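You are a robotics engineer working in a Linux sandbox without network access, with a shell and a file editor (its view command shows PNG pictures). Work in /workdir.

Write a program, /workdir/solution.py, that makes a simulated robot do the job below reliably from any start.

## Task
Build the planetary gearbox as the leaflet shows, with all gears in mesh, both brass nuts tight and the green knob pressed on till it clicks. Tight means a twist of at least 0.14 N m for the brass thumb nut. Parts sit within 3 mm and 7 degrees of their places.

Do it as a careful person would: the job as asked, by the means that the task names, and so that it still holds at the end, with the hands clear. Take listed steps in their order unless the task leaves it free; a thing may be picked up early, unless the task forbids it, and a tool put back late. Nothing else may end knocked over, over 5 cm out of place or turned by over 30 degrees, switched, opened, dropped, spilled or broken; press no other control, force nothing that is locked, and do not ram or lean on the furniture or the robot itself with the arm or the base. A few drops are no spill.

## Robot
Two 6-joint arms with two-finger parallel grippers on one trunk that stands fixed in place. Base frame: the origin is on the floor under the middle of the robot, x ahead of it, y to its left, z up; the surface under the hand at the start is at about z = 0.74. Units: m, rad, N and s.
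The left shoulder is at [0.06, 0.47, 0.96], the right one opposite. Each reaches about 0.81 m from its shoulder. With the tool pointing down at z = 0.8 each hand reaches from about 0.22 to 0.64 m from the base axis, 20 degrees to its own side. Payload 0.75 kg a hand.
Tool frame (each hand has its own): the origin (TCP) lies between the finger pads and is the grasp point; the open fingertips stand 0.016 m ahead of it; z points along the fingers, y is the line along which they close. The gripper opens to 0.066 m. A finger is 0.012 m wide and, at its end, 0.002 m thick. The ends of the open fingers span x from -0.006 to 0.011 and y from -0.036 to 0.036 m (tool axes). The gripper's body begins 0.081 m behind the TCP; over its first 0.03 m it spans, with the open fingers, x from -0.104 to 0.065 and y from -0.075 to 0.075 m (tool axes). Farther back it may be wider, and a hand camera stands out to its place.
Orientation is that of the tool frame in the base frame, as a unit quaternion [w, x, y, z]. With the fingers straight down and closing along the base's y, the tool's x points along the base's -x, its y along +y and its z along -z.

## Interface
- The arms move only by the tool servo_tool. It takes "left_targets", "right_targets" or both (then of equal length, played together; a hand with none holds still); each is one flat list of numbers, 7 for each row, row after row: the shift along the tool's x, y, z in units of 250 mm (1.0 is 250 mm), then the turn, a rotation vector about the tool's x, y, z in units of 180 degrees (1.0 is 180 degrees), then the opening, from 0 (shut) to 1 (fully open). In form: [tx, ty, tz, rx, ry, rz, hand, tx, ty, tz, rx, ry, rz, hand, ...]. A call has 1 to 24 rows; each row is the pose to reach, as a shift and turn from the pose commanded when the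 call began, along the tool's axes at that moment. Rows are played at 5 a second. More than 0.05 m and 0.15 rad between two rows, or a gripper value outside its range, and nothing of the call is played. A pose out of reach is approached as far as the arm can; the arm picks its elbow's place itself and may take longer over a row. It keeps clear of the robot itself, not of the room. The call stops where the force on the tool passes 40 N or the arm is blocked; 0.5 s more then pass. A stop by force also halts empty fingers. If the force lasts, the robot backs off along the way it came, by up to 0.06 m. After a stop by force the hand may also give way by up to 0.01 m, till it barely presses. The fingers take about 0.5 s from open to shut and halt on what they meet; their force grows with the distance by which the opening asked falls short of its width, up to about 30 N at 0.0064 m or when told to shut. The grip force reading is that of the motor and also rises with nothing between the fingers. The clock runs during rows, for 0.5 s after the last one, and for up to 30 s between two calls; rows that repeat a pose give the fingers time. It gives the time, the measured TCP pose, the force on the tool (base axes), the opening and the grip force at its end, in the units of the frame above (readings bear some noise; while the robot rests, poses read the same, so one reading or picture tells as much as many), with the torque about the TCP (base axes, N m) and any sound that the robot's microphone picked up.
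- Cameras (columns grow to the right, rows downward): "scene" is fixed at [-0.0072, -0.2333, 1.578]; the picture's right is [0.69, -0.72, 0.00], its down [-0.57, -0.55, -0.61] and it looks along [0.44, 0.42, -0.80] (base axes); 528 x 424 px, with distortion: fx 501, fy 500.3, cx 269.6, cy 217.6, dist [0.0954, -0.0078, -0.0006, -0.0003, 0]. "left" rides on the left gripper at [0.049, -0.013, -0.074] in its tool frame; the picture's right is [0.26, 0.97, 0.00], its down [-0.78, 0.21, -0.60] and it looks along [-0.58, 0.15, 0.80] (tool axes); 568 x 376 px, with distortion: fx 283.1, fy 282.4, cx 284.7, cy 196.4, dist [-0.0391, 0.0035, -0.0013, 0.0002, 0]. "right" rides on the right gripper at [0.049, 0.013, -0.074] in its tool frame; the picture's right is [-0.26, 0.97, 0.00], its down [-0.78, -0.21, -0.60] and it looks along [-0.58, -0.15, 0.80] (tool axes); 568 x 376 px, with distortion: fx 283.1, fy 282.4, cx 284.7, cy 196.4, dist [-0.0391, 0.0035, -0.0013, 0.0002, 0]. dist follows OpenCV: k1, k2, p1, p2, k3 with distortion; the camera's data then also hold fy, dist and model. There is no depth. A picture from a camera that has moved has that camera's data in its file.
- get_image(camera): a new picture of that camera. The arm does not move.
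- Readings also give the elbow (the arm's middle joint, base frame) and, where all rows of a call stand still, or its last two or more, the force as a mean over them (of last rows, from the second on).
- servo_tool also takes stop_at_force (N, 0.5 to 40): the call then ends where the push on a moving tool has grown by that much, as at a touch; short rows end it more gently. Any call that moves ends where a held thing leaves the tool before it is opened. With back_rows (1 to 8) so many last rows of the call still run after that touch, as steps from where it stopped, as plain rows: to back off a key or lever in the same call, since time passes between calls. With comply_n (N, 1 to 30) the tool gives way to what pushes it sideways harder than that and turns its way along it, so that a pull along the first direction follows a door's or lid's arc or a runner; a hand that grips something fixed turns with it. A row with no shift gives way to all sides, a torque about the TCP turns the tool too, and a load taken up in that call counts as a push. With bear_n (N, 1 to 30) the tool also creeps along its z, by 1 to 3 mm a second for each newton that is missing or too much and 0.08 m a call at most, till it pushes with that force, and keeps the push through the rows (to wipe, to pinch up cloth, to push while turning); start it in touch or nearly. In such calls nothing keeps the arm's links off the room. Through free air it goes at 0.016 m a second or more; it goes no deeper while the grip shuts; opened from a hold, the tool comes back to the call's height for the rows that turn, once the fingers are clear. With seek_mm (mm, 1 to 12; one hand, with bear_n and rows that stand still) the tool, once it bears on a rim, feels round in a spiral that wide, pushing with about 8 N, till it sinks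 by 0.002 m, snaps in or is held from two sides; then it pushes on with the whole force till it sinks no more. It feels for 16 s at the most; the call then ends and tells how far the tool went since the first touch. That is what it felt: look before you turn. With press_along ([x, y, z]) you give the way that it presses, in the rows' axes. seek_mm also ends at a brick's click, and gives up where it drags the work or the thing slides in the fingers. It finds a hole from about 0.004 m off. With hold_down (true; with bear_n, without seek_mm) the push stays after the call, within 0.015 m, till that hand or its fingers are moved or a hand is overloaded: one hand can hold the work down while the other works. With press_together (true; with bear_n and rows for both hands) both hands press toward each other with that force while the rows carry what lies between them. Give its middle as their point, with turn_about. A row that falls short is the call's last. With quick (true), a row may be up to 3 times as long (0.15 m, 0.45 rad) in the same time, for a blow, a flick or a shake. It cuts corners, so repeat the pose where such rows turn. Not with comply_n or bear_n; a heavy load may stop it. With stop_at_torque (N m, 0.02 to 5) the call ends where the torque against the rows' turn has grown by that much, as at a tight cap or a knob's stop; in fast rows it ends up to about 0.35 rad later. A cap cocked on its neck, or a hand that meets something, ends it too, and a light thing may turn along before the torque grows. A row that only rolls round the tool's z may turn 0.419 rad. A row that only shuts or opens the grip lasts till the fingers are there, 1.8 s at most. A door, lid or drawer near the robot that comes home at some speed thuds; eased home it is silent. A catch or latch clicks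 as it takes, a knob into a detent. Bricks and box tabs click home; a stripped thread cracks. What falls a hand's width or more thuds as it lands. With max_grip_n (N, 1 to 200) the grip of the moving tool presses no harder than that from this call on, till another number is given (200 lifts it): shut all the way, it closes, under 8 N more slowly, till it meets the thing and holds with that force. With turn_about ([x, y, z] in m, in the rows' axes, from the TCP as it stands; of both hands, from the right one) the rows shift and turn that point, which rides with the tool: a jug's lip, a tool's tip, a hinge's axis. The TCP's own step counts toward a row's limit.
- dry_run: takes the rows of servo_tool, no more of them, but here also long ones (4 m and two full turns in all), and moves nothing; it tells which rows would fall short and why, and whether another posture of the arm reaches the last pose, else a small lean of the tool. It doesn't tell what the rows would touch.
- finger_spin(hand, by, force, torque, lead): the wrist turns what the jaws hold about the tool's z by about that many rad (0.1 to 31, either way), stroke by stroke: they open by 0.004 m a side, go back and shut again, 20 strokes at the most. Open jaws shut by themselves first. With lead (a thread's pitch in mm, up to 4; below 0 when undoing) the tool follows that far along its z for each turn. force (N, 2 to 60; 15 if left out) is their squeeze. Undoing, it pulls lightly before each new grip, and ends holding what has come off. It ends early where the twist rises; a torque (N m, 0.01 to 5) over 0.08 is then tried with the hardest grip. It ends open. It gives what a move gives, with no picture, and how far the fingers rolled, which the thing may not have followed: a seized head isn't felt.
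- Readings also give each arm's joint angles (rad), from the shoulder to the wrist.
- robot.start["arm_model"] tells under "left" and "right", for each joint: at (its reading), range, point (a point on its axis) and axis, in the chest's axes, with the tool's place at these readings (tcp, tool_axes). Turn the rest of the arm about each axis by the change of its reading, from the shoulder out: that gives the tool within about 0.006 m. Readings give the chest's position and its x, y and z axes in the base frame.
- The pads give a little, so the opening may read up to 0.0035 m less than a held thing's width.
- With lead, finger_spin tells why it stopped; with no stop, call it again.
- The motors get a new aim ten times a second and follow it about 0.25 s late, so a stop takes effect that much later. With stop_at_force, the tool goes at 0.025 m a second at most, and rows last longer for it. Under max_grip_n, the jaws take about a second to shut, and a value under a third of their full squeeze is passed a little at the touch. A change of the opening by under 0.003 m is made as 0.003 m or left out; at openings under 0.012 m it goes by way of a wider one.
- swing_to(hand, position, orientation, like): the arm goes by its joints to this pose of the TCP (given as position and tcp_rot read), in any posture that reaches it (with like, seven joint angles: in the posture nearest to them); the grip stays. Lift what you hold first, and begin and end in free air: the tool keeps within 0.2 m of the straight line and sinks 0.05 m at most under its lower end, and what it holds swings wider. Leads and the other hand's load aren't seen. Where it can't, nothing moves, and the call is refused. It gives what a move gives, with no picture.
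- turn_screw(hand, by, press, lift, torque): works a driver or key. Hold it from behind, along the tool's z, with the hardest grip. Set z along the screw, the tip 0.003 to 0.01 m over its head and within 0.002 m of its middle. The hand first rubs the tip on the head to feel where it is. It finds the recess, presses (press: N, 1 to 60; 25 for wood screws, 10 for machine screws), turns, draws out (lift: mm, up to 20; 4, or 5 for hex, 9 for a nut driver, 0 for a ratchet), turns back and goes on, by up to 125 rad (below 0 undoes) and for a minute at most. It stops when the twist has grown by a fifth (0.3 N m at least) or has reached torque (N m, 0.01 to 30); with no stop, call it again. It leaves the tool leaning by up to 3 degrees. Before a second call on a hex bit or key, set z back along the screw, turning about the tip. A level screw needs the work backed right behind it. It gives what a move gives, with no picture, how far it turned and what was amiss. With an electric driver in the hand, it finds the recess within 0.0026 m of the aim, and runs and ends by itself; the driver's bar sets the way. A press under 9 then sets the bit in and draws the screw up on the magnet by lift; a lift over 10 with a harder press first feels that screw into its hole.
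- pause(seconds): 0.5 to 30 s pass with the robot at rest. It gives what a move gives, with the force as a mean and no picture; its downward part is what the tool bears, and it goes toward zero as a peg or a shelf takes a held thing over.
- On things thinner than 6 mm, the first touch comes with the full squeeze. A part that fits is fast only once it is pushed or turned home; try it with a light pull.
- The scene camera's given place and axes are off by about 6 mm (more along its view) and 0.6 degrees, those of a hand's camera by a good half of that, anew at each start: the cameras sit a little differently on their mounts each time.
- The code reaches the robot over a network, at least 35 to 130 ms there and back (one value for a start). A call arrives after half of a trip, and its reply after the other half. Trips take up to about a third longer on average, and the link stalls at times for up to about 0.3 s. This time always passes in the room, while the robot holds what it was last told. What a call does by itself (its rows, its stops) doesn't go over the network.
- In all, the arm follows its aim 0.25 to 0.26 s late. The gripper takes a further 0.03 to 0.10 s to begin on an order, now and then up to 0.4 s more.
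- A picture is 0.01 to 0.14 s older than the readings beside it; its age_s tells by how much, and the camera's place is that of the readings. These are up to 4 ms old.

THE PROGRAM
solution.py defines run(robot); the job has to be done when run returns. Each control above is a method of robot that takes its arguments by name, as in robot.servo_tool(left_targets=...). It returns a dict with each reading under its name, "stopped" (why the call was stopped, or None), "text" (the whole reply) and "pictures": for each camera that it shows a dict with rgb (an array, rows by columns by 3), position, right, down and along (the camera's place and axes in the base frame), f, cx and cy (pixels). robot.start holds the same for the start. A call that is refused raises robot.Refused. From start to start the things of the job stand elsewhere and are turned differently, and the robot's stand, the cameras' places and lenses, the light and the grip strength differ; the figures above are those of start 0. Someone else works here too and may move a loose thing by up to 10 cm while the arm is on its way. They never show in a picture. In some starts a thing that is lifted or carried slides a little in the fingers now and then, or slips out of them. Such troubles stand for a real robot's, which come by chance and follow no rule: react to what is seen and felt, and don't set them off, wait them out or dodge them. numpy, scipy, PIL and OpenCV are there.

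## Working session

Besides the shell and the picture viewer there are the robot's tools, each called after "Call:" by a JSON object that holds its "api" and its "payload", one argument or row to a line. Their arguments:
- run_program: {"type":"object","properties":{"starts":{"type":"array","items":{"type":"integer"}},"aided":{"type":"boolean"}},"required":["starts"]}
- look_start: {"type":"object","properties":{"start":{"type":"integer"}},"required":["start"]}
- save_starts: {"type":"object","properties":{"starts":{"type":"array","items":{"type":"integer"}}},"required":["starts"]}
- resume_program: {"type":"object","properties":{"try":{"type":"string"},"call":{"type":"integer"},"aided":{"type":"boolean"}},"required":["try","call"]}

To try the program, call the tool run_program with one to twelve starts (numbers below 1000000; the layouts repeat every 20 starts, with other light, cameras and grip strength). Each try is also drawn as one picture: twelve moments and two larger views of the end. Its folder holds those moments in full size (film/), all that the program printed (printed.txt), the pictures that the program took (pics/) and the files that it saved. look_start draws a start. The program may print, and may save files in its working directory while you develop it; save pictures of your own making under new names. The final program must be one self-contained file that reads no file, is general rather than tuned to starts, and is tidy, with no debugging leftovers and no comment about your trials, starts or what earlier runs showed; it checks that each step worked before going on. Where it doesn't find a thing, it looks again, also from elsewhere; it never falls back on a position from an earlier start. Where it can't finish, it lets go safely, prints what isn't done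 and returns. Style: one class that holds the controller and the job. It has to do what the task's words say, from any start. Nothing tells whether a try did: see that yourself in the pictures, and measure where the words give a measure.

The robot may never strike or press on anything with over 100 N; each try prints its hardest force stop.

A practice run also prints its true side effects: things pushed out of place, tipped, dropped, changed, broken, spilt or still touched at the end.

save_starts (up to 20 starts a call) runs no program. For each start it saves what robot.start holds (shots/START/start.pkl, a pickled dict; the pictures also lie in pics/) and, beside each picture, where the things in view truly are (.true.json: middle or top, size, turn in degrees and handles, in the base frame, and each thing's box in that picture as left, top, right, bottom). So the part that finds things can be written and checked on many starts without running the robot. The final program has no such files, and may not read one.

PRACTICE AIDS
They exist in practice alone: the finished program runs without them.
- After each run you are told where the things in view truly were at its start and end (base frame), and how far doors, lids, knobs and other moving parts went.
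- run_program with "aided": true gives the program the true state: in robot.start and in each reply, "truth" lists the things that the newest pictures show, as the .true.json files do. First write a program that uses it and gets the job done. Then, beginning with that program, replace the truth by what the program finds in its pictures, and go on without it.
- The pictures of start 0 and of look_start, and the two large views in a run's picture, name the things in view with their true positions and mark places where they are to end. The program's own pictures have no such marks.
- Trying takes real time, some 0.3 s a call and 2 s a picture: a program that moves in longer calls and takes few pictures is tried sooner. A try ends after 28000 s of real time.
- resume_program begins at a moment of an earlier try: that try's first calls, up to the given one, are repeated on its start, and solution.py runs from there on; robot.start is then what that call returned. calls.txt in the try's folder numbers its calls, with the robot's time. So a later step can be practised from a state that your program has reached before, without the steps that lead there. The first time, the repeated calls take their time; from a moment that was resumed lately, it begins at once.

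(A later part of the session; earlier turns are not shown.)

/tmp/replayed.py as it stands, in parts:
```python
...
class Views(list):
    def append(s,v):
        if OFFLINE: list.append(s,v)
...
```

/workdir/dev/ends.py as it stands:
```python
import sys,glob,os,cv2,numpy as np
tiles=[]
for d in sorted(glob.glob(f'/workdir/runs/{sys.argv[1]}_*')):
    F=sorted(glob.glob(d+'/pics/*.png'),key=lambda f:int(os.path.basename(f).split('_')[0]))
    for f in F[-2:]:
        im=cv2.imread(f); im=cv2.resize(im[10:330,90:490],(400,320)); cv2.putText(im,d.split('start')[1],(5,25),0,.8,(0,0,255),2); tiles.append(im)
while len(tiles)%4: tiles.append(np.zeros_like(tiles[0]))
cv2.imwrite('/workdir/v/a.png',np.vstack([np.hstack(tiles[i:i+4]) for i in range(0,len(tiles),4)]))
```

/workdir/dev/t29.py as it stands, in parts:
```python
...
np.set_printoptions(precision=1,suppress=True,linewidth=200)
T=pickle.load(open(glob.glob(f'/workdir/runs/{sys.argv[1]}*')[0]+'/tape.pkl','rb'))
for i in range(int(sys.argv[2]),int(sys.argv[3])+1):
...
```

Call:
{"api": "run_program", "payload": {
  "starts": [216,217,218,219,400,401,402,403],
  "aided": false
}}

```text
start 216: the program ran to its end; ended at 2223 s after 1218 calls; force stops 0; side effects: none; picture: runs/051_start216/film.png
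truly, at the start (base frame, m): black ball bearing middle [0.39, 0.408, 0.744], turned 14.0 degrees; teal planet carrier middle [0.337, 0.323, 0.762], turned -113.0 degrees; steel planet axle middle [0.256, -0.03, 0.745], turned 86.0 degrees; orange planet gear middle [0.292, 0.079, 0.755], turned 130.0 degrees; steel planet axle middle [0.362, 0.226, 0.764], turned -98.0 degrees; orange planet gear middle [0.288, -0.165, 0.754], turned 97.0 degrees; steel planet axle middle [0.411, 0.315, 0.764], turned 111.0 degrees; orange planet gear middle [0.35, -0.115, 0.759], turned 105.0 degrees; grey ring gear middle [0.492, 0.265, 0.759], turned -90.0 degrees; yellow sun gear middle [0.357, -0.232, 0.775], turned 176.0 degrees; white gearbox cover middle [0.518, -0.195, 0.758], turned 15.0 degrees; brass thumb nut middle [0.332, -0.06, 0.758], turned -90.0 degrees; brass thumb nut middle [0.399, -0.081, 0.758], turned -46.0 degrees; green drive knob middle [0.284, -0.252, 0.747], turned -54.0 degrees; black gearbox housing middle [0.43, 0.07, 0.779], turned -90.0 degrees; gearbox kit board middle [0.43, 0.07, 0.75], turned -90.0 degrees
truly, at the end (base frame, m): teal planet carrier middle [0.431, 0.064, 0.767], turned -168.0 degrees; orange planet gear middle [0.436, 0.042, 0.783], turned -9.0 degrees; orange planet gear middle [0.402, 0.08, 0.783], turned -159.0 degrees; grey ring gear middle [0.43, 0.071, 0.783], turned 90.0 degrees; yellow sun gear middle [0.43, 0.071, 0.792], turned 79.0 degrees; white gearbox cover middle [0.43, 0.071, 0.796], turned 90.0 degrees; brass thumb nut middle [0.43, 0.133, 0.805], turned -180.0 degrees; brass thumb nut middle [0.43, 0.009, 0.805], turned -48.0 degrees; blue cloth middle [0.614, 0.515, 0.763], its own corners [[0.537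, 0.538, 0.741], [0.544, 0.426, 0.747], [0.691, 0.549, 0.741], [0.598, 0.576, 0.758]], 21% lying open
Trying again: the fingers did not close on the axle as planned.
The gearbox is built.

start 217: the program ran to its end; ended at 2124 s after 1121 calls; force stops 0; side effects: none; picture: runs/051_start217/film.png
truly, at the start (base frame, m): black ball bearing middle [0.327, 0.431, 0.744], turned 128.0 degrees; teal planet carrier middle [0.362, 0.333, 0.76], turned -54.0 degrees; steel planet axle middle [0.447, 0.23, 0.764], turned 96.0 degrees; orange planet gear middle [0.43, 0.0, 0.759], turned -165.0 degrees; steel planet axle middle [0.336, 0.067, 0.752], turned -80.0 degrees; orange planet gear middle [0.445, -0.055, 0.759], turned -90.0 degrees; steel planet axle middle [0.457, 0.267, 0.764], turned -115.0 degrees; orange planet gear middle [0.331, -0.05, 0.747], turned -119.0 degrees; grey ring gear middle [0.541, 0.388, 0.759], turned 97.0 degrees; yellow sun gear middle [0.414, -0.195, 0.775], turned -78.0 degrees; white gearbox cover middle [0.542, -0.075, 0.758], turned -90.0 degrees; brass thumb nut middle [0.375, 0.017, 0.758], turned -156.0 degrees; brass thumb nut middle [0.371, -0.121, 0.758], turned -15.0 degrees; green drive knob middle [0.333, -0.176, 0.747], turned 158.0 degrees; black gearbox housing middle [0.48, 0.12, 0.779], turned -90.0 degrees; gearbox kit board middle [0.48, 0.12, 0.75], turned -90.0 degrees
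truly, at the end (base frame, m): teal planet carrier middle [0.473, 0.119, 0.767], turned 90.0 degrees; steel planet axle middle [0.496, 0.145, 0.78], turned 96.0 degrees; orange planet gear middle [0.496, 0.145, 0.783], turned -45.0 degrees; steel planet axle middle [0.496, 0.093, 0.78], turned 66.0 degrees; orange planet gear middle [0.451, 0.12, 0.783], turned 165.0 degrees; orange planet gear middle [0.495, 0.093, 0.783], turned 136.0 degrees; grey ring gear middle [0.481, 0.119, 0.783], turned -90.0 degrees; yellow sun gear middle [0.481, 0.119, 0.792], turned 57.0 degrees; white gearbox cover middle [0.481, 0.119, 0.796], turned -90.0 degrees; brass thumb nut middle [0.481, 0.181, 0.805], turned 120.0 degrees; brass thumb nut middle [0.48, 0.057, 0.805], turned -82.0 degrees; green drive knob middle [0.481, 0.119, 0.812], turned 112.0 degrees
The gearbox is built.

start 218: the program ran to its end; ended at 1932 s after 1081 calls; force stops 0; side effects: none; picture: runs/051_start218/film.png
truly, at the start (base frame, m): black ball bearing middle [0.373, 0.189, 0.756], turned 19.0 degrees; teal planet carrier middle [0.364, 0.351, 0.76], turned -44.0 degrees; steel planet axle middle [0.289, 0.276, 0.752], turned 178.0 degrees; orange planet gear middle [0.29, 0.089, 0.754], turned -49.0 degrees; steel planet axle middle [0.286, 0.166, 0.752], turned 41.0 degrees; orange planet gear middle [0.395, -0.105, 0.759], turned -90.0 degrees; steel planet axle middle [0.372, 0.26, 0.764], turned 118.0 degrees; orange planet gear middle [0.395, -0.16, 0.759], turned -90.0 degrees; grey ring gear middle [0.505, 0.308, 0.759], turned -115.0 degrees; yellow sun gear middle [0.443, -0.243, 0.775], turned -40.0 degrees; white gearbox cover middle [0.492,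 -0.125, 0.758], turned -90.0 degrees; brass thumb nut middle [0.289, 0.021, 0.746], turned -170.0 degrees; brass thumb nut middle [0.28, -0.089, 0.746], turned -56.0 degrees; green drive knob middle [0.293, -0.212, 0.756], turned -63.0 degrees; black gearbox housing middle [0.43, 0.07, 0.779], turned -90.0 degrees; gearbox kit board middle [0.43, 0.07, 0.75], turned -90.0 degrees
truly, at the end (base frame, m): teal planet carrier middle [0.423, 0.072, 0.767], turned 72.0 degrees; orange planet gear middle [0.452, 0.09, 0.783], turned -159.0 degrees; orange planet gear middle [0.436, 0.04, 0.783], turned 51.0 degrees; orange planet gear middle [0.402, 0.079, 0.783], turned 22.0 degrees; grey ring gear middle [0.43, 0.07, 0.783], turned 90.0 degrees; yellow sun gear middle [0.43, 0.07, 0.792], turned -102.0 degrees; white gearbox cover middle [0.43, 0.07, 0.796], turned -90.0 degrees; brass thumb nut middle [0.43, 0.132, 0.805], turned -44.0 degrees; brass thumb nut middle [0.43, 0.008, 0.805], turned -153.0 degrees; green drive knob middle [0.43, 0.07, 0.812], turned -154.0 degrees; blue cloth middle [0.614, 0.515, 0.763], its own corners [[0.537, 0.538, 0.741], [0.544, 0.426, 0.747], [0.691, 0.549, 0.741], [0.598, 0.576, 0.758]], 21% lying open
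The gearbox is built.

start 219: the program ran to its end; ended at 2046 s after 1080 calls; force stops 0; side effects: none; picture: runs/051_start219/film.png
truly, at the start (base frame, m): black ball bearing middle [0.41, 0.457, 0.756], turned 44.0 degrees; teal planet carrier middle [0.33, 0.452, 0.761], turned -33.0 degrees; steel planet axle middle [0.356, 0.354, 0.764], turned 145.0 degrees; orange planet gear middle [0.395, 0.05, 0.759], turned -90.0 degrees; steel planet axle middle [0.445, 0.4, 0.764], turned 159.0 degrees; orange planet gear middle [0.395, -0.005, 0.759], turned -90.0 degrees; steel planet axle middle [0.38, 0.274, 0.764], turned -70.0 degrees; orange planet gear middle [0.395, -0.06, 0.759], turned -90.0 degrees; grey ring gear middle [0.528, 0.338, 0.759], turned -82.0 degrees; yellow sun gear middle [0.393, -0.198, 0.763], turned 128.0 degrees; white gearbox cover middle [0.517, -0.081, 0.758], turned 174.0 degrees; brass thumb nut middle [0.352, 0.026, 0.758], turned -179.0 degrees; brass thumb nut middle [0.311, -0.038, 0.758], turned 136.0 degrees; green drive knob middle [0.525, 0.019, 0.759], turned 24.0 degrees; black gearbox housing middle [0.43, 0.17, 0.779], turned -90.0 degrees; gearbox kit board middle [0.43, 0.17, 0.75], turned -90.0 degrees
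truly, at the end (base frame, m): teal planet carrier middle [0.427, 0.176, 0.767], turned 33.0 degrees; orange planet gear middle [0.417, 0.142, 0.783], turned 66.0 degrees; steel planet axle middle [0.418, 0.142, 0.78], turned 175.0 degrees; orange planet gear middle [0.414, 0.194, 0.783], turned 36.0 degrees; steel planet axle middle [0.414, 0.194, 0.78], turned 89.0 degrees; orange planet gear middle [0.461, 0.171, 0.783], turned 38.0 degrees; grey ring gear middle [0.431, 0.17, 0.783], turned -90.0 degrees; yellow sun gear middle [0.431, 0.169, 0.792], turned 135.0 degrees; white gearbox cover middle [0.431, 0.169, 0.796], turned 90.0 degrees; brass thumb nut middle [0.431, 0.232, 0.805], turned -119.0 degrees; brass thumb nut middle [0.43, 0.108, 0.805], turned 126.0 degrees; green drive knob middle [0.431, 0.169, 0.812], turned 80.0 degrees; black gearbox housing middle [0.431, 0.17, 0.779], turned -90.0 degrees; gearbox kit board middle [0.43, 0.17, 0.75], turned -90.0 degrees; blue cloth middle [0.613, 0.615, 0.763], its own corners [[0.537, 0.639, 0.741], [0.544, 0.526, 0.747], [0.691, 0.649, 0.741], [0.598, 0.677, 0.758]], 21% lying open
The gearbox is built.

start 400: the program ran to its end; ended at 2025 s after 1092 calls; force stops 0; side effects: none; picture: runs/051_start400/film.png
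truly, at the start (base frame, m): black ball bearing middle [0.417, 0.338, 0.756], turned -141.0 degrees; teal planet carrier middle [0.385, 0.493, 0.753], turned -149.0 degrees; steel planet axle middle [0.465, 0.373, 0.764], turned -114.0 degrees; orange planet gear middle [0.333, 0.175, 0.753], turned 175.0 degrees; steel planet axle middle [0.354, 0.391, 0.764], turned 77.0 degrees; orange planet gear middle [0.445, -0.005, 0.759], turned -90.0 degrees; steel planet axle middle [0.489, 0.478, 0.764], turned -87.0 degrees; orange planet gear middle [0.445, -0.06, 0.759], turned -90.0 degrees; grey ring gear middle [0.542, 0.365, 0.759], turned -90.0 degrees; yellow sun gear middle [0.441, -0.171, 0.762], turned -170.0 degrees; white gearbox cover middle [0.565, -0.018, 0.758], turned -117.0 degrees; brass thumb nut middle [0.336, 0.219, 0.746], turned 175.0 degrees; brass thumb nut middle [0.352, -0.02, 0.758], turned -16.0 degrees; green drive knob middle [0.359, -0.086, 0.759], turned -1.0 degrees; black gearbox housing middle [0.48, 0.17, 0.779], turned -90.0 degrees; gearbox kit board middle [0.48, 0.17, 0.75], turned -90.0 degrees
truly, at the end (base frame, m): teal planet carrier middle [0.484, 0.176, 0.767], turned -22.0 degrees; steel planet axle middle [0.499, 0.145, 0.78], turned -149.0 degrees; orange planet gear middle [0.499, 0.145, 0.783], turned 59.0 degrees; orange planet gear middle [0.493, 0.197, 0.783], turned -149.0 degrees; steel planet axle middle [0.493, 0.197, 0.78], turned -167.0 degrees; orange planet gear middle [0.451, 0.166, 0.783], turned -2.0 degrees; grey ring gear middle [0.481, 0.169, 0.783], turned -90.0 degrees; yellow sun gear middle [0.481, 0.169, 0.792], turned -121.0 degrees; white gearbox cover middle [0.481, 0.169, 0.796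], turned -90.0 degrees; brass thumb nut middle [0.481, 0.232, 0.805], turned -114.0 degrees; brass thumb nut middle [0.48, 0.108, 0.805], turned 14.0 degrees; green drive knob middle [0.481, 0.169, 0.812], turned 59.0 degrees; black gearbox housing middle [0.48, 0.17, 0.779], turned -90.0 degrees
Trying again: the ring slipped out of the fingers.
The gearbox is built.

start 401: the program ran to its end; ended at 3459 s after 1797 calls; force stops 5, the hardest at 40 N; side effects: none; picture: runs/051_start401/film.png
truly, at the start (base frame, m): black ball bearing middle [0.539, 0.304, 0.744], turned -107.0 degrees; teal planet carrier middle [0.453, 0.267, 0.76], turned 88.0 degrees; steel planet axle middle [0.53, 0.09, 0.764], turned -21.0 degrees; orange planet gear middle [0.459, -0.164, 0.759], turned -11.0 degrees; steel planet axle middle [0.426, -0.009, 0.745], turned -88.0 degrees; orange planet gear middle [0.531, -0.195, 0.759], turned -70.0 degrees; steel planet axle middle [0.432, 0.041, 0.745], turned 91.0 degrees; orange planet gear middle [0.542, -0.273, 0.759], turned 85.0 degrees; grey ring gear middle [0.634, 0.188, 0.759], turned 83.0 degrees; yellow sun gear middle [0.507, -0.383, 0.763], turned -83.0 degrees; white gearbox cover middle [0.642, -0.225, 0.758], turned -90.0 degrees; brass thumb nut middle [0.411, -0.056, 0.746], turned 10.0 degrees; brass thumb nut middle [0.436, -0.247, 0.749], turned -2.0 degrees; green drive knob middle [0.434, -0.338, 0.753], turned 147.0 degrees; black gearbox housing middle [0.58, -0.03, 0.779], turned -90.0 degrees; gearbox kit board middle [0.58, -0.03, 0.75], turned -90.0 degrees
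truly, at the end (base frame, m): teal planet carrier middle [0.582, -0.038, 0.767], turned -174.0 degrees; steel planet axle middle [0.606, -0.013, 0.78], turned -46.0 degrees; orange planet gear middle [0.585, -0.06, 0.783], turned -87.0 degrees; steel planet axle middle [0.585, -0.06, 0.78], turned 42.0 degrees; orange planet gear middle [0.554, -0.018, 0.783], turned -88.0 degrees; steel planet axle middle [0.554, -0.018, 0.78], turned 4.0 degrees; orange planet gear middle [0.606, -0.013, 0.783], turned -177.0 degrees; grey ring gear middle [0.581, -0.03, 0.783], turned 90.0 degrees; yellow sun gear middle [0.582, -0.03, 0.792], turned 174.0 degrees; white gearbox cover middle [0.581, -0.03, 0.796], turned -90.0 degrees; brass thumb nut middle [0.581, 0.031, 0.805], turned -119.0 degrees; brass thumb nut middle [0.581, -0.093, 0.805], turned -144.0 degrees; green drive knob middle [0.582, -0.03, 0.812], turned -27.0 degrees
Trying again: the axle does not go in.
Trying again: the hand does not get the axle to its place.
Trying again: the axle is nowhere to be seen.
Trying again: the fingers did not close on the axle as planned.
The gearbox is built.

start 402: the program ran to its end; ended at 2154 s after 1119 calls; force stops 0; side effects: none; picture: runs/051_start402/film.png
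truly, at the start (base frame, m): black ball bearing middle [0.39, 0.182, 0.756], turned 21.0 degrees; teal planet carrier middle [0.286, 0.288, 0.75], turned 98.0 degrees; steel planet axle middle [0.278, 0.216, 0.745], turned -79.0 degrees; orange planet gear middle [0.294, 0.056, 0.756], turned 142.0 degrees; steel planet axle middle [0.395, 0.217, 0.764], turned 73.0 degrees; orange planet gear middle [0.395, -0.105, 0.759], turned -90.0 degrees; steel planet axle middle [0.441, 0.218, 0.764], turned -116.0 degrees; orange planet gear middle [0.395, -0.16, 0.759], turned -90.0 degrees; grey ring gear middle [0.484, 0.319, 0.759], turned -25.0 degrees; yellow sun gear middle [0.382, -0.32, 0.753], turned 171.0 degrees; white gearbox cover middle [0.513, -0.151, 0.758], turned -16.0 degrees; brass thumb nut middle [0.461, -0.043, 0.758], turned -172.0 degrees; brass thumb nut middle [0.281, -0.153, 0.746], turned -102.0 degrees; green drive knob middle [0.348, -0.211, 0.759], turned 179.0 degrees; black gearbox housing middle [0.43, 0.07, 0.779], turned -90.0 degrees; gearbox kit board middle [0.43, 0.07, 0.75], turned -90.0 degrees
truly, at the end (base frame, m): teal planet carrier middle [0.432, 0.063, 0.767], turned -168.0 degrees; orange planet gear middle [0.453, 0.091, 0.783], turned -160.0 degrees; steel planet axle middle [0.453, 0.091, 0.78], turned 82.0 degrees; orange planet gear middle [0.437, 0.041, 0.783], turned 50.0 degrees; steel planet axle middle [0.402, 0.08, 0.78], turned -122.0 degrees; orange planet gear middle [0.402, 0.079, 0.783], turned 21.0 degrees; grey ring gear middle [0.431, 0.07, 0.783], turned 90.0 degrees; yellow sun gear middle [0.431, 0.07, 0.792], turned 20.0 degrees; white gearbox cover middle [0.431, 0.07, 0.796], turned 90.0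 degrees; brass thumb nut middle [0.431, 0.133, 0.805], turned 106.0 degrees; brass thumb nut middle [0.431, 0.009, 0.805], turned 136.0 degrees; green drive knob middle [0.431, 0.07, 0.812], turned -73.0 degrees; blue cloth middle [0.614, 0.515, 0.763], its own corners [[0.537, 0.538, 0.741], [0.544, 0.426, 0.747], [0.691, 0.549, 0.741], [0.598, 0.576, 0.758]], 21% lying open
The gearbox is built.

start 403: the program ran to its end; ended at 2685 s after 1424 calls; force stops 0; side effects: none; picture: runs/051_start403/film.png
truly, at the start (base frame, m): black ball bearing middle [0.295, 0.188, 0.752], turned -175.0 degrees; teal planet carrier middle [0.341, 0.35, 0.76], turned 6.0 degrees; steel planet axle middle [0.369, 0.176, 0.764], turned 114.0 degrees; orange planet gear middle [0.285, 0.026, 0.753], turned -158.0 degrees; steel planet axle middle [0.387, 0.248, 0.764], turned 117.0 degrees; orange planet gear middle [0.395, -0.105, 0.759], turned -90.0 degrees; steel planet axle middle [0.374, 0.408, 0.752], turned -31.0 degrees; orange planet gear middle [0.28, -0.123, 0.747], turned -153.0 degrees; grey ring gear middle [0.511, 0.342, 0.759], turned 85.0 degrees; yellow sun gear middle [0.373, -0.276, 0.763], turned -112.0 degrees; white gearbox cover middle [0.492, -0.125, 0.758], turned -90.0 degrees; brass thumb nut middle [0.374, -0.042, 0.758], turned 99.0 degrees; brass thumb nut middle [0.342, -0.149, 0.758], turned -13.0 degrees; green drive knob middle [0.282, -0.203, 0.747], turned 146.0 degrees; black gearbox housing middle [0.43, 0.07, 0.779], turned -90.0 degrees; gearbox kit board middle [0.43, 0.07, 0.75], turned -90.0 degrees
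truly, at the end (base frame, m): teal planet carrier middle [0.423, 0.073, 0.767], turned 70.0 degrees; orange planet gear middle [0.402, 0.081, 0.783], turned 55.0 degrees; orange planet gear middle [0.435, 0.04, 0.783], turned 55.0 degrees; orange planet gear middle [0.453, 0.089, 0.783], turned 85.0 degrees; grey ring gear middle [0.43, 0.07, 0.783], turned -90.0 degrees; yellow sun gear middle [0.431, 0.07, 0.792], turned 129.0 degrees; white gearbox cover middle [0.43, 0.07, 0.796], turned -90.0 degrees; brass thumb nut middle [0.43, 0.008, 0.805], turned 98.0 degrees; brass thumb nut middle [0.43, 0.132, 0.805], turned -108.0 degrees; green drive knob middle [0.431, 0.07, 0.812], turned 31.0 degrees; blue cloth middle [0.614, 0.515, 0.763], its own corners [[0.537, 0.538, 0.741], [0.544, 0.426, 0.747], [0.691, 0.549, 0.741], [0.598, 0.576, 0.758]], 21% lying open
Trying again: the bearing is nowhere to be seen.
Trying again: the bearing is not where it was.
Trying again: the bearing does not go in.
The gearbox is built.
```

```bash
cd /workdir; python dev/ends.py 051; cat runs/051_start401/printed.txt; ls runs/051_start401/pics | wc -l; ls runs/051_start401/pics | head -8;  ls runs/051_start401/film
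```

```text
Trying again: the axle does not go in.
Trying again: the hand does not get the axle to its place.
Trying again: the axle is nowhere to be seen.
Trying again: the fingers did not close on the axle as planned.
The gearbox is built.
1136
000_left.json
000_left.png
000_right.json
000_right.png
000_scene.json
000_scene.png
003_scene.json
003_scene.png
00_0s.png
01_72s.png
02_158s.png
03_308s.png
04_609s.png
05_854s.png
06_1175s.png
07_1451s.png
08_1986s.png
09_2717s.png
10_3016s.png
11_3459s.png
```

View /workdir/v/a.png

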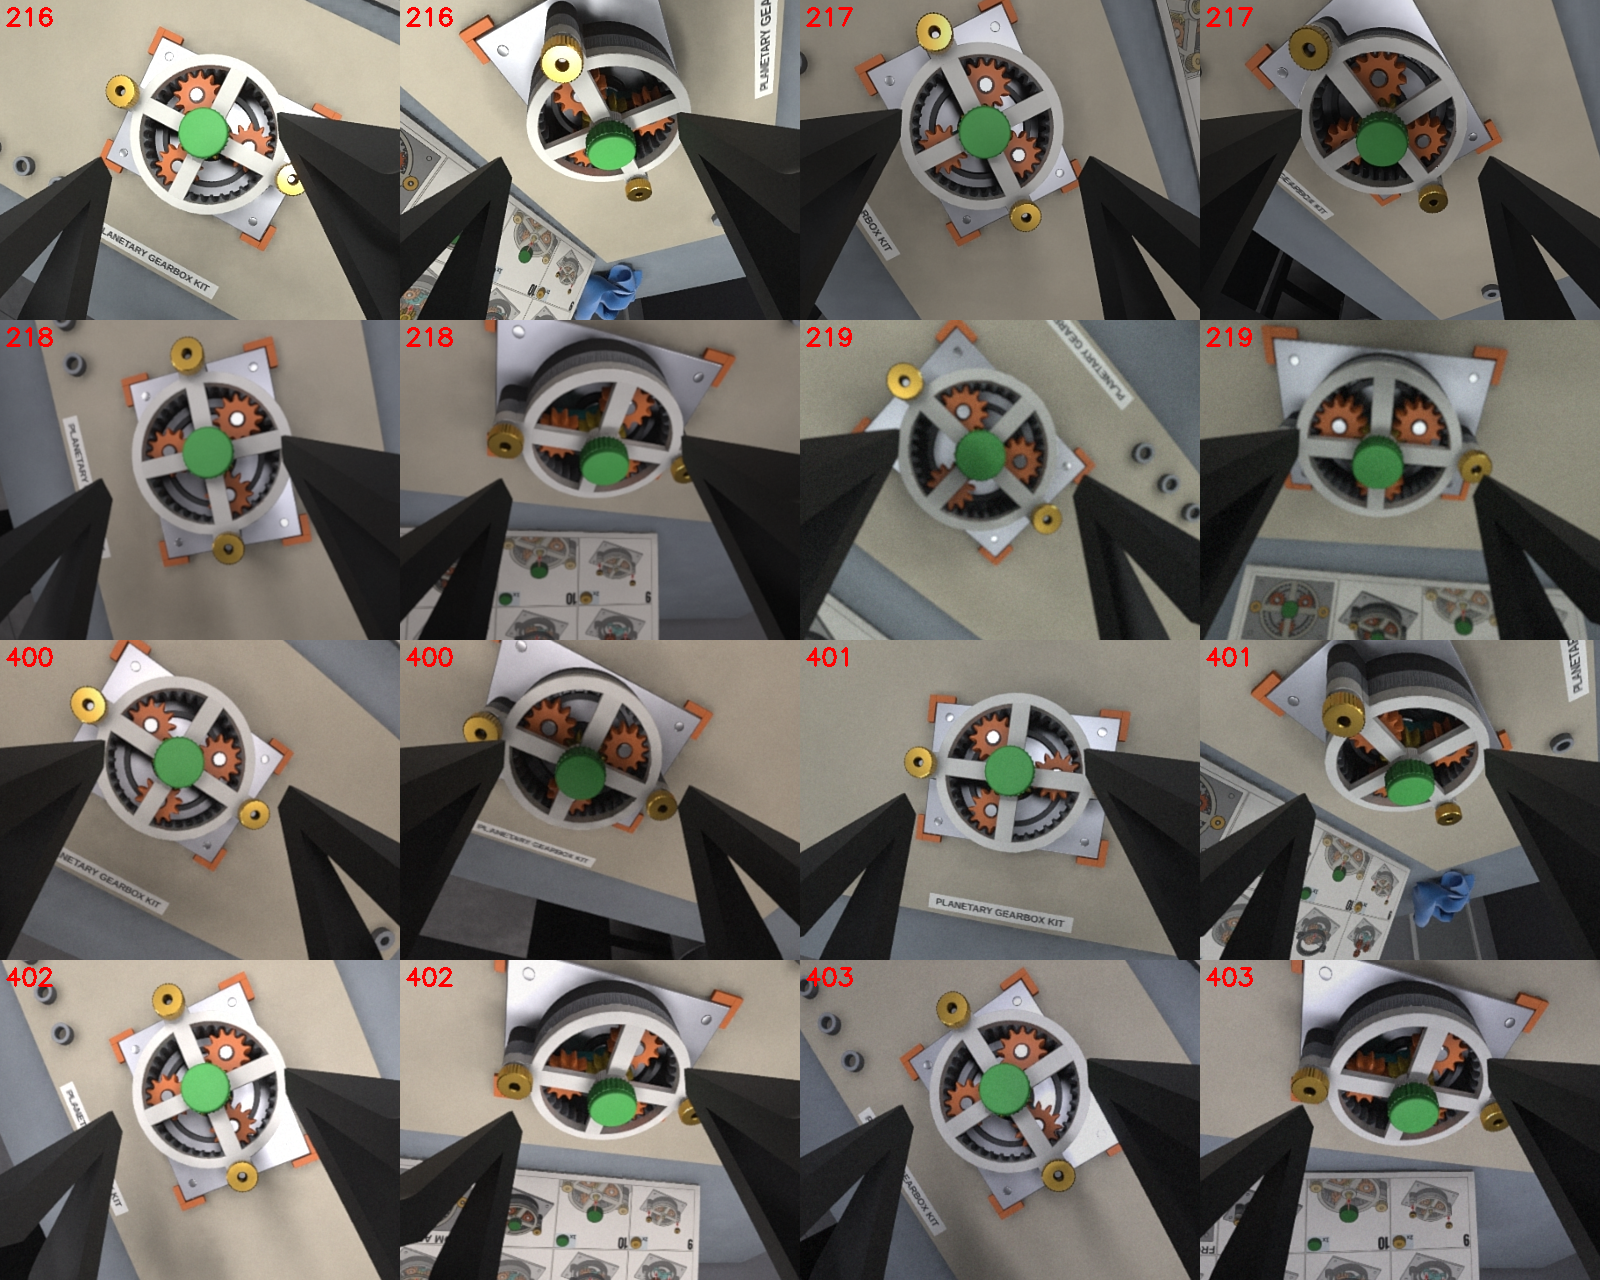

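View /workdir/runs/051_start216/film.png

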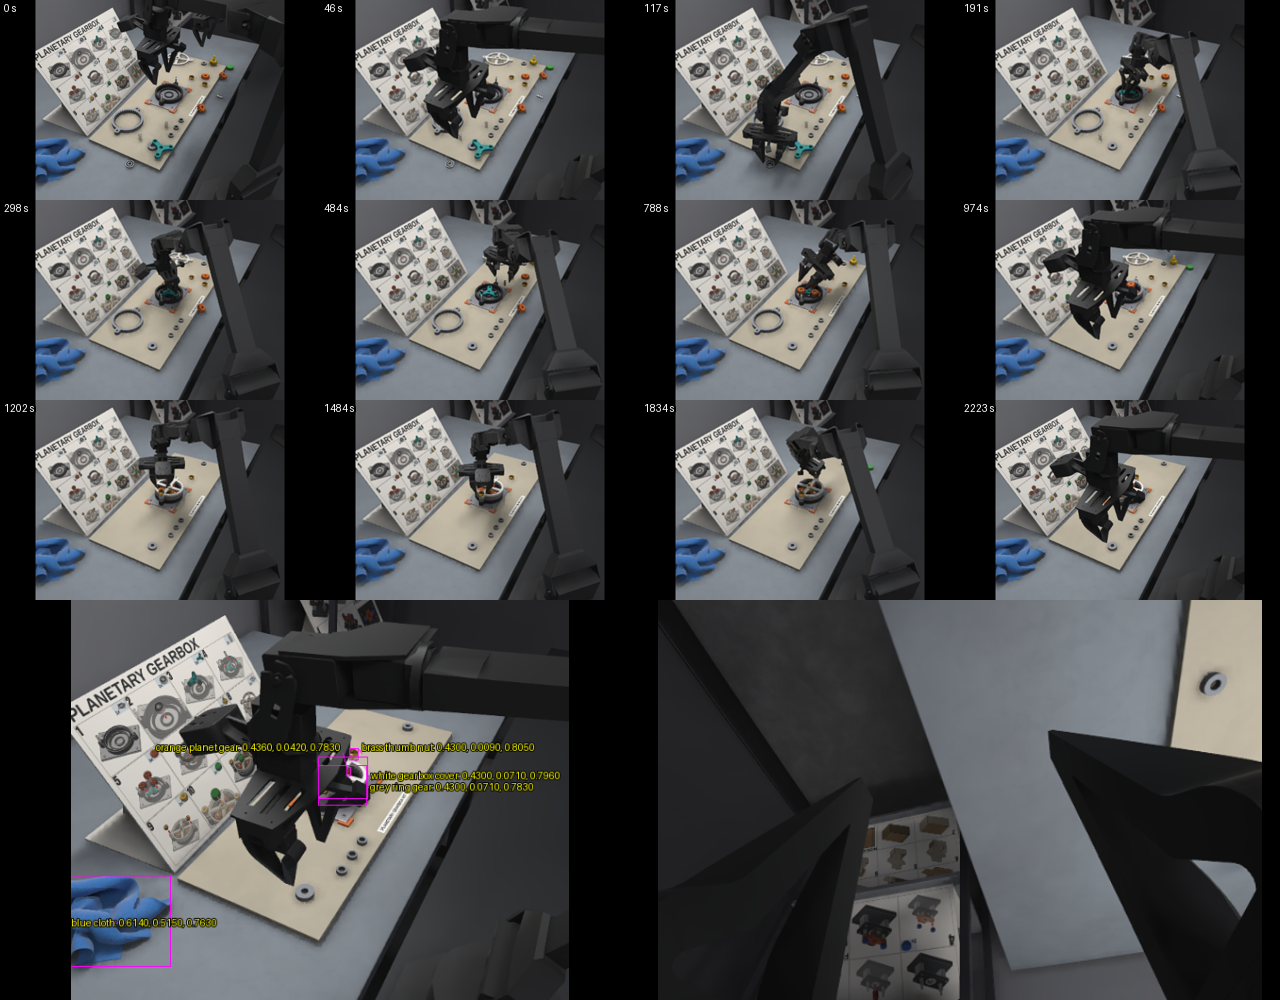

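```bash
cd /workdir; cat > dev/strip.py <<'E'
"""strip.py RUN first last step [cols]: contact sheet of a try's own pictures"""
import sys,glob,os,cv2,numpy as np
d=glob.glob(f'/workdir/runs/{sys.argv[1]}*')[0]; a,b,s=map(int,sys.argv[2:5]); C=int(sys.argv[5]) if len(sys.argv)>5 else 8
F=sorted(glob.glob(d+'/pics/*.png'),key=lambda f:int(os.path.basename(f).split('_')[0]))
F=[f for f in F if a<=int(os.path.basename(f).split('_')[0])<=b][::s]; W=1600//C; T=[]
for f in F:
    im=cv2.resize(cv2.imread(f)[20:320,110:470],(W,W*5//6),interpolation=cv2.INTER_AREA); cv2.putText(im,os.path.basename(f)[:-4],(3,14),0,.45,(0,0,255),1); T.append(im)
while len(T)%C: T.append(np.zeros_like(T[0]))
cv2.imwrite('/workdir/v/'+(sys.argv[6] if len(sys.argv)>6 else 'a')+'.png',np.vstack([np.hstack(T[i:i+C]) for i in range(0,len(T),C)])); print(len(F))
E
python dev/strip.py 051_start401 130 700 4 8 a; python dev/strip.py 051_start403 50 400 3 8 b; grep -n "swing_to" runs/051_start401/calls.txt | head -20
```

```text
53
48
1:1 2.5 s swing_to
2:2 4.1 s swing_to
248:248 403.6 s swing_to
250:250 405.6 s swing_to
252:252 408.6 s swing_to
254:254 411.4 s swing_to
256:256 413.5 s swing_to
```

View /workdir/v/a.png

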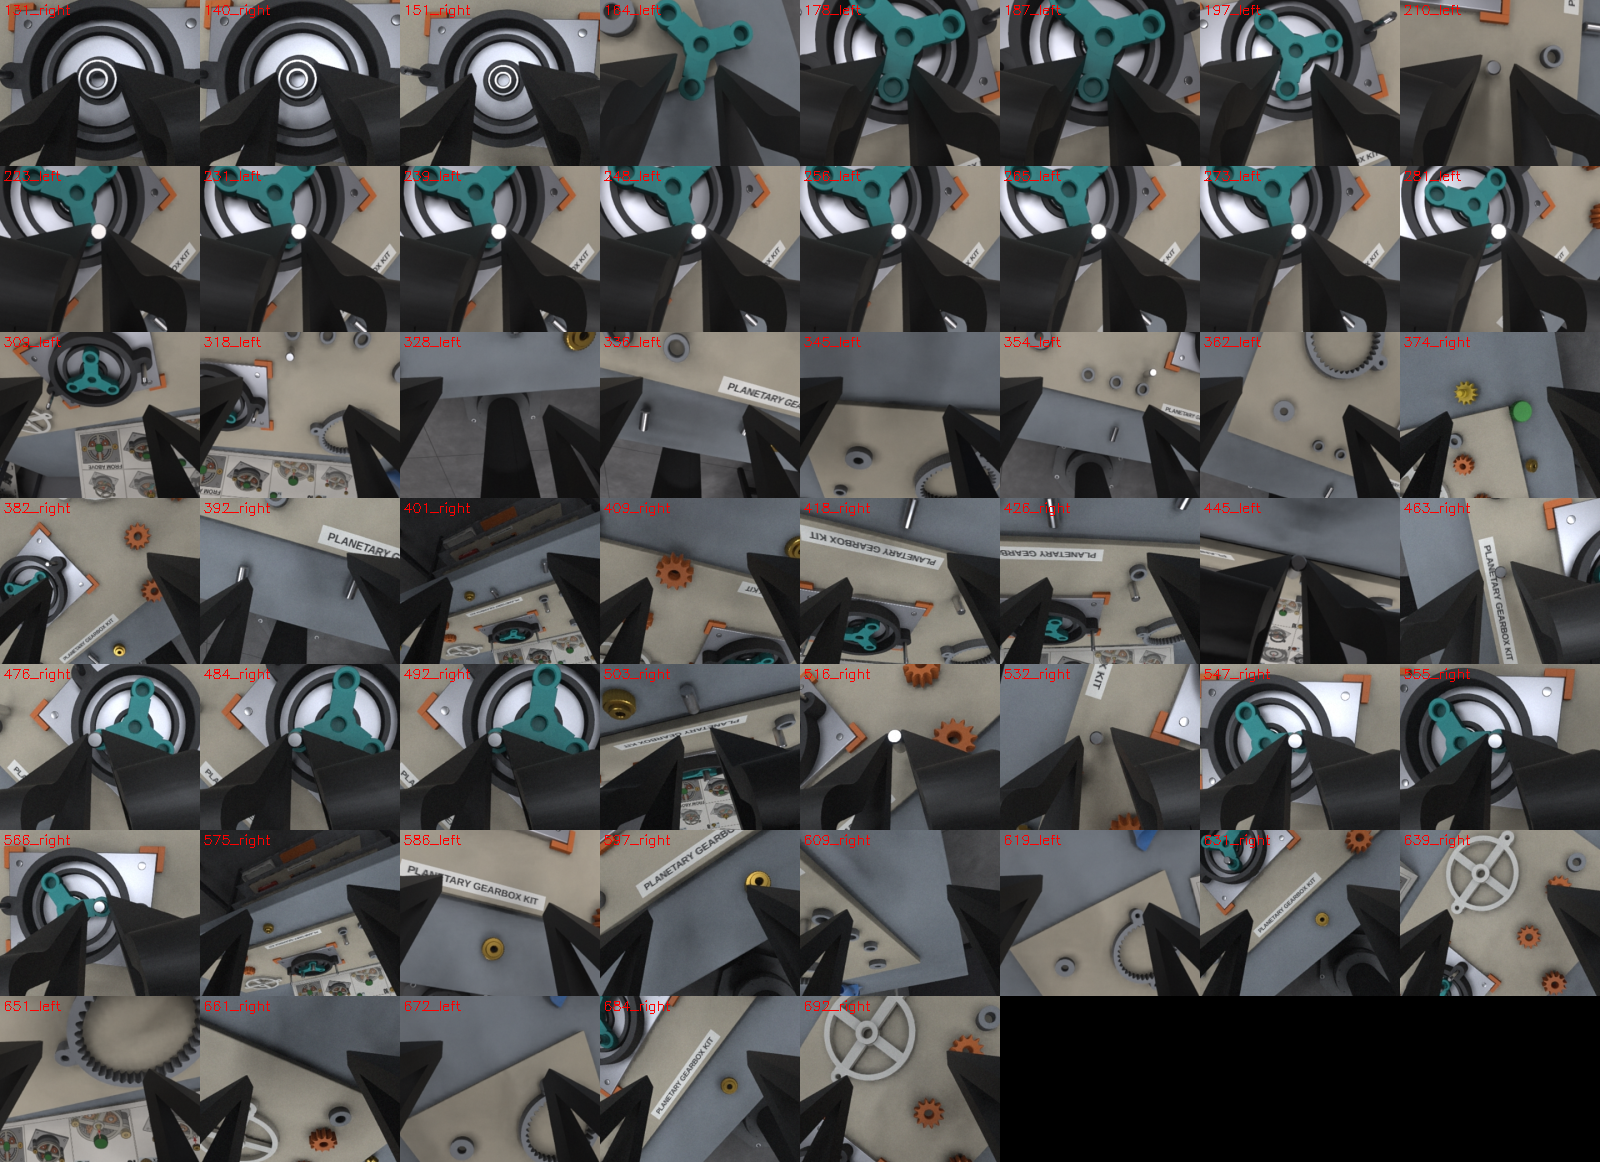

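```bash
cd /workdir; cat src/g_move.py; sed -n 225,285p runs/051_start401/calls.txt | tr '\n' ';'
```

```text
    # ------------------------------------------------------------ moving

    def send(self, arm, aims, orders, **options):
        """Plays joint aims and openings as rows of the servo tool; tells why it stopped, if it did."""
        rows, last = [], forward(arm.aim)
        for aim, order in zip(aims, orders):
            rows += [(tool, order) for tool in straight(last, forward(aim), 47, 0.128)]
            last = rows[-1][0]
        while rows:
            chunk, rows, origin = rows[:24], rows[24:], forward(arm.aim)
            flat = np.ravel([np.r_[gap(origin, tool) / np.repeat([250, np.pi], 3), order / WIDE]
                             for tool, order in chunk])
            reply = self.note(self.robot.servo_tool(**{arm.name + "_targets": flat.tolist()}, **options))
            arm.aim, arm.order, arm.parked = backward(chunk[-1][0]), chunk[-1][1], False
            stopped = reply["stopped"] or "out of reach" * ("out of reach" in reply["text"])
            #~ if stopped: say("STOP", arm.name, stopped[:90], arm.q, [l[50:150] for l in reply["text"].split("\n") if "reach" in l])
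            if stopped:
                arm.aim = arm.q.copy()
                if "force" in stopped or "reach" in stopped:
                    self.regain(arm)
            if arm.held and arm.opening < 0.5 * arm.held.width:
                part = self.detach(arm)
                self.forget(part)
                raise RuntimeError(f"the {part.kind} slipped out of the fingers")
            if stopped:
                return stopped
        return None

    def finish(self, arm, aims, q, opening=None, **options):
        """Plays joint aims, then rocks the last one within the shoulder's slack at the angles q.

        The robot takes over the wrist's aim only after a step of some size; the rocking is that step.
        """
        rock = np.sign((slack(q) + arm.bias)[:, 1].mean() - (aims[-1] - q)[1]) * np.array([0, 0.015, 0, 0, 0, 0])
        aims = [*aims, aims[-1] + rock] + [aims[-1]] * 3
        return self.send(arm, aims, [arm.order if opening is None else opening] * len(aims), **options)

    def drive(self, arm, path, opening=None, free=True, **options):
        """Follows a path of joint readings, leading each joint by the slack that its friction takes.

        A move through free air teaches the slack.
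        """
        aims, q, lead = [], arm.q, arm.aim - arm.q
        for target in path:
            low, high = slack(target) + arm.bias
            before = lead
            lead = np.clip(np.clip(lead, low, high) + (target - q) * (high - low) / 0.0016, low, high)
            if np.abs(lead - before).max() > 0.02 and np.abs(target - q).max() > 0.006:
                aims.append(q + lead)
            aims.append(target + lead)
            q = target
        stopped = self.finish(arm, aims, q, opening, **options)
        #~ TRACE.append(("drive", arm.name, free, q, arm.q.copy(), arm.aim.copy(), np.array([lead <= low, lead >= high]), arm.bias.copy()))
        if free and not stopped and np.abs(q - arm.q).max() > 0.08:
            #~ say("ASTRAY", q - arm.q)
            self.regain(arm)
            return "astray"
        if free and not stopped:
            short = np.clip(q - arm.q, -0.02, 0.02)
            common = 0.5 * np.where(np.abs(short) > 0.008, short, 0)
            arm.bias += 0.35 * short * [lead <= low, lead >= high] + common
            narrow = np.maximum(0.001 - np.diff(slack(q) + arm.bias, axis=0), 0)
            arm.bias += narrow * [[-0.5], [0.5]]
        return stopped

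    def glide(self, arm, target, stride=12.0, opening=None, **options):
        """Moves the hand straight to a pose."""
        return self.drive(arm, self.joints(arm, straight(self.hand(arm), target, stride)), opening, **options)

    def hover(self, arm, target, stride=6.0):
        """Comes down to a pose, and rests the aims of the waist and the elbow amid their slack."""
        above = backed(target, 8)
        path = np.r_[straight(self.hand(arm), above), [above], straight(above, target, stride)]
        self.drive(arm, self.joints(arm, path))
        arm.drag += 0.5 * np.clip(arm.force - arm.drag, -2, 2)
        arm.fine = np.where(FINE_JOINTS, arm.aim, arm.q + (slack(arm.q) + arm.bias).mean(0))

    def pressure(self, arm):
        """How hard the hand presses down: the force beyond the joints' drag on a free way down."""
        return arm.force - arm.drag

    def nudge(self, arm, move, spin=0.0, point=np.zeros(3)):
        """After hover, moves a point of the hand a little, by the wrist and the sinking shoulder alone."""
        hand = self.hand(arm)
        slopes = adjoint(pose(hand[:3, :3].T, point)) @ jacobian(arm.q + arm.zeros)
        slopes = slopes[[0, 1, 5, 2]][:, FINE_JOINTS]
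        aside, free = np.r_[move[:2], spin], self.pressure(arm) < 2
        sink = max(0.0, np.linalg.solve(slopes, np.r_[aside, move[2]])[0] if free else move[2] / slopes[3, 0])
        change = np.r_[0, sink, 0, np.linalg.solve(slopes[:3, 1:], aside - slopes[:3, 0] * sink * free)]
        change *= min(1.0, 0.08 / (np.abs(change).max() + 1e-9))
        start, arm.fine, count = arm.fine, arm.fine + change, int(abs(move[2]) / 2.6) + 1
        return self.finish(arm, [start + change * (k + 1) / count for k in range(count)], arm.q + change)

    def travel(self, arm, target, opening=None):
        """Parks the other arm and takes the hand to a pose; tells if it got near."""
        for other in self.arms:
            if other is not arm and not other.parked:
                self.park(other)
        return self.go(arm, target, opening)

    def go(self, arm, target, opening):
        """Takes the hand to a pose, rising over all that is in the way; tells if it got near.

        The joints' friction may read as a force that stops the arm; it then goes on more slowly.
        """
        for attempt in range(5):
            stopped = self.cross(arm, target, opening, 1 + 0.5 * attempt)
            if not stopped or attempt and "force" not in stopped:
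                break
        return np.abs(arm.q - self.joints(arm, target)).max() < 0.4

    def cross(self, arm, target, opening, slowness):
        """One go at getting to a pose; tells why it stopped, if it did."""
        start, end = arm.q, self.joints(arm, target)
        fine = np.linspace(start, end, 200)
        hands = self.hand(arm, fine)
        way = slowness * np.r_[0, np.cumsum(np.maximum(
            np.linalg.norm(np.diff(hands[:, :3, 3], axis=0), axis=1) / 42,
            np.linalg.norm(np.diff(hands[:, :3, :3], axis=0), axis=(1, 2)) / 0.165))]
        points = [skin[::3] if k == 0 else skin for o in {arm.opening, opening or arm.opening}
                  for k, skin in enumerate(hand_skin(o))]
        if arm.held:
            points.append(carry(arm.held.grip, arm.held.shape.sparse))
        need = 14 - clearance(hands, np.vstack(points), fenced(self.terrain(), 10))
        rise = max(0.0, need.max())
        across = lifted(hands[np.searchsorted(way, np.linspace(0, way[-1], int(way[-1]) + 2)).clip(0, 199)], rise)
        up = self.joints(arm, straight(hands[0], across[0], 20)) if rise > 2 else []
        down = self.joints(arm, straight(across[-1], target, 20)) if rise > 2 else []
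        across = self.joints(arm, across)
        if len(up) and need[0] > 0 and opening is not None and abs(opening - arm.order) > 1:
            stopped = self.drive(arm, up)
            return stopped or self.drive(arm, [*across, across[-1], *down], opening)
        return self.drive(arm, [*up, *across, across[-1], *down], opening)

    def parking(self, arm):
        """Where a tool is out of the way, from its shoulder."""
        return shift(230, 10 * arm.side, 70) @ DOWN

    def park(self, arm):
        self.go(arm, arm.shoulder @ self.parking(arm) @ TIP, None if arm.held else WIDE)
        arm.parked = True

    def swing(self, arm, tool):
        """Goes by the joints to a pose from the shoulder, which also makes the aim known."""
        x, y, z, w = Rotation.from_matrix(tool[:3, :3]).as_quat()
        place = (tool[:3, 3] + arm.origin) / 1000
        reply = self.note(self.robot.swing_to(hand=arm.name, position=place.tolist(), orientation=[w, x, y, z],
                                              like=arm.posture))
        arm.aim = arm.q.copy() if reply["stopped"] else backward(tool)

    def regain(self, arm):
        """Makes the aim known again after the robot has changed it by an unknown amount."""
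        try:
            self.swing(arm, forward(arm.q + (slack(arm.q) + arm.bias).mean(0)))
        except self.robot.Refused:
            arm.aim = arm.q.copy()

    def set_opening(self, arm, opening, rows=3, **options):
        return self.send(arm, [arm.aim] * rows, [opening] * rows, **options)

225 380.7 s servo_tool;226 380.8 s get_image;227 383.3 s servo_tool;228 383.4 s get_image;229 385.1 s servo_tool;230 385.1 s get_image;231 386.9 s servo_tool;232 386.9 s get_image;233 388.6 s servo_tool;234 388.7 s get_image;235 390.4 s servo_tool;236 390.4 s get_image;237 392.1 s servo_tool;238 392.2 s get_image;239 393.9 s servo_tool;240 394.0 s get_image;241 395.9 s servo_tool;242 395.9 s get_image;243 397.6 s servo_tool;244 397.7 s get_image;245 400.6 s servo_tool;246 400.7 s get_image;247 402.9 s servo_tool;248 403.6 s swing_to;249 404.8 s servo_tool;250 405.6 s swing_to;251 407.8 s servo_tool;252 408.6 s swing_to;253 410.6 s servo_tool;254 411.4 s swing_to;255 412.7 s servo_tool;256 413.5 s swing_to;257 416.2 s servo_tool;258 416.3 s get_image;259 419.2 s servo_tool;260 419.2 s get_image;261 421.6 s servo_tool;262 423.4 s servo_tool;263 425.2 s servo_tool;264 426.7 s servo_tool;265 428.3 s servo_tool;266 429.3 s servo_tool;267 432.0 s servo_tool;268 434.9 s servo_tool;269 435.0 s get_image;270 440.6 s servo_tool;271 442.7 s servo_tool;272 442.8 s get_image;273 448.6 s servo_tool;274 448.7 s get_image;275 453.1 s servo_tool;276 453.2 s get_image;277 459.3 s servo_tool;278 459.4 s get_image;279 464.8 s servo_tool;280 464.9 s get_image;281 469.0 s servo_tool;282 469.1 s get_image;283 474.6 s servo_tool;284 475.8 s servo_tool;285 475.8 s get_image;
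```

```bash
cd /workdir; cat > solution.py <<'E'
def run(robot):
    for camera in ("left", "right"):
        for t in robot.get_image(camera=camera).get("truth") or []:
            if "knob" in t["name"] or "nut" in t["name"]:
                print(camera, t["name"], t["centre"], t["tilt"])
E
tail -6 runs/050_start212/calls.txt; tail -6 runs/051_start216/calls.txt
```

```text
1149 2116.0 s servo_tool
1150 2116.1 s get_image
1151 2121.6 s servo_tool
1152 2121.9 s get_image
1153 2125.3 s servo_tool
1154 2130.0 s servo_tool
1213 2206.9 s get_image
1214 2213.0 s servo_tool
1215 2214.5 s servo_tool
1216 2214.6 s get_image
1217 2218.0 s servo_tool
1218 2222.8 s servo_tool
```

Call:
{"api": "resume_program", "payload": {
  "try": "runs/050_start212",
  "call": 1150,
  "aided": true
}}

```text
start 212: the program ran to its end; ended at 2116 s after 2 calls; force stops 0; side effects: none; picture: runs/052_start212/film.png
truly, at the start (base frame, m): black ball bearing middle [0.391, 0.187, 0.756], turned 44.0 degrees; teal planet carrier middle [0.43, 0.276, 0.76], turned -96.0 degrees; steel planet axle middle [0.34, 0.017, 0.752], turned 73.0 degrees; orange planet gear middle [0.334, -0.136, 0.753], turned -135.0 degrees; steel planet axle middle [0.424, 0.148, 0.764], turned 148.0 degrees; orange planet gear middle [0.426, -0.207, 0.759], turned 119.0 degrees; steel planet axle middle [0.436, 0.187, 0.764], turned 176.0 degrees; orange planet gear middle [0.445, -0.26, 0.759], turned -90.0 degrees; grey ring gear middle [0.538, 0.195, 0.759], turned -86.0 degrees; yellow sun gear middle [0.478, -0.393, 0.763], turned -94.0 degrees; white gearbox cover middle [0.576, -0.27, 0.758], turned -105.0 degrees; brass thumb nut middle [0.336, -0.021, 0.746], turned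 -145.0 degrees; brass thumb nut middle [0.356, -0.209, 0.758], turned -157.0 degrees; green drive knob middle [0.357, -0.271, 0.759], turned -145.0 degrees; black gearbox housing middle [0.48, -0.03, 0.779], turned -90.0 degrees; gearbox kit board middle [0.48, -0.03, 0.75], turned -90.0 degrees
truly, at the end (base frame, m): orange planet gear middle [0.511, -0.032, 0.783], turned 113.0 degrees; steel planet axle middle [0.469, -0.003, 0.78], turned -125.0 degrees; orange planet gear middle [0.464, -0.055, 0.783], turned -6.0 degrees; steel planet axle middle [0.464, -0.054, 0.78], turned -71.0 degrees; orange planet gear middle [0.468, -0.003, 0.783], turned -5.0 degrees; grey ring gear middle [0.481, -0.03, 0.783], turned -90.0 degrees; yellow sun gear middle [0.482, -0.03, 0.792], turned -107.0 degrees; white gearbox cover middle [0.481, -0.03, 0.796], turned -90.0 degrees; brass thumb nut middle [0.481, 0.032, 0.805], turned 91.0 degrees; brass thumb nut middle [0.481, -0.092, 0.805], turned 114.0 degrees; green drive knob middle [0.482, -0.03, 0.812], turned 38.0 degrees; black gearbox housing middle [0.481, -0.03, 0.779], turned -90.0 degrees; gearbox kit board middle [0.481, -0.03, 0.75], turned -90.0 degrees; leaflet middle [0.78, -0.028, 0.873], turned -89.0 degrees
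left brass thumb nut [0.481, 0.032, 0.805] 0
left brass thumb nut [0.481, -0.092, 0.805] 0
left green drive knob [0.482, -0.03, 0.812] 0
right brass thumb nut [0.481, 0.032, 0.805] 0
right brass thumb nut [0.481, -0.092, 0.805] 0
right green drive knob [0.482, -0.03, 0.812] 0
```

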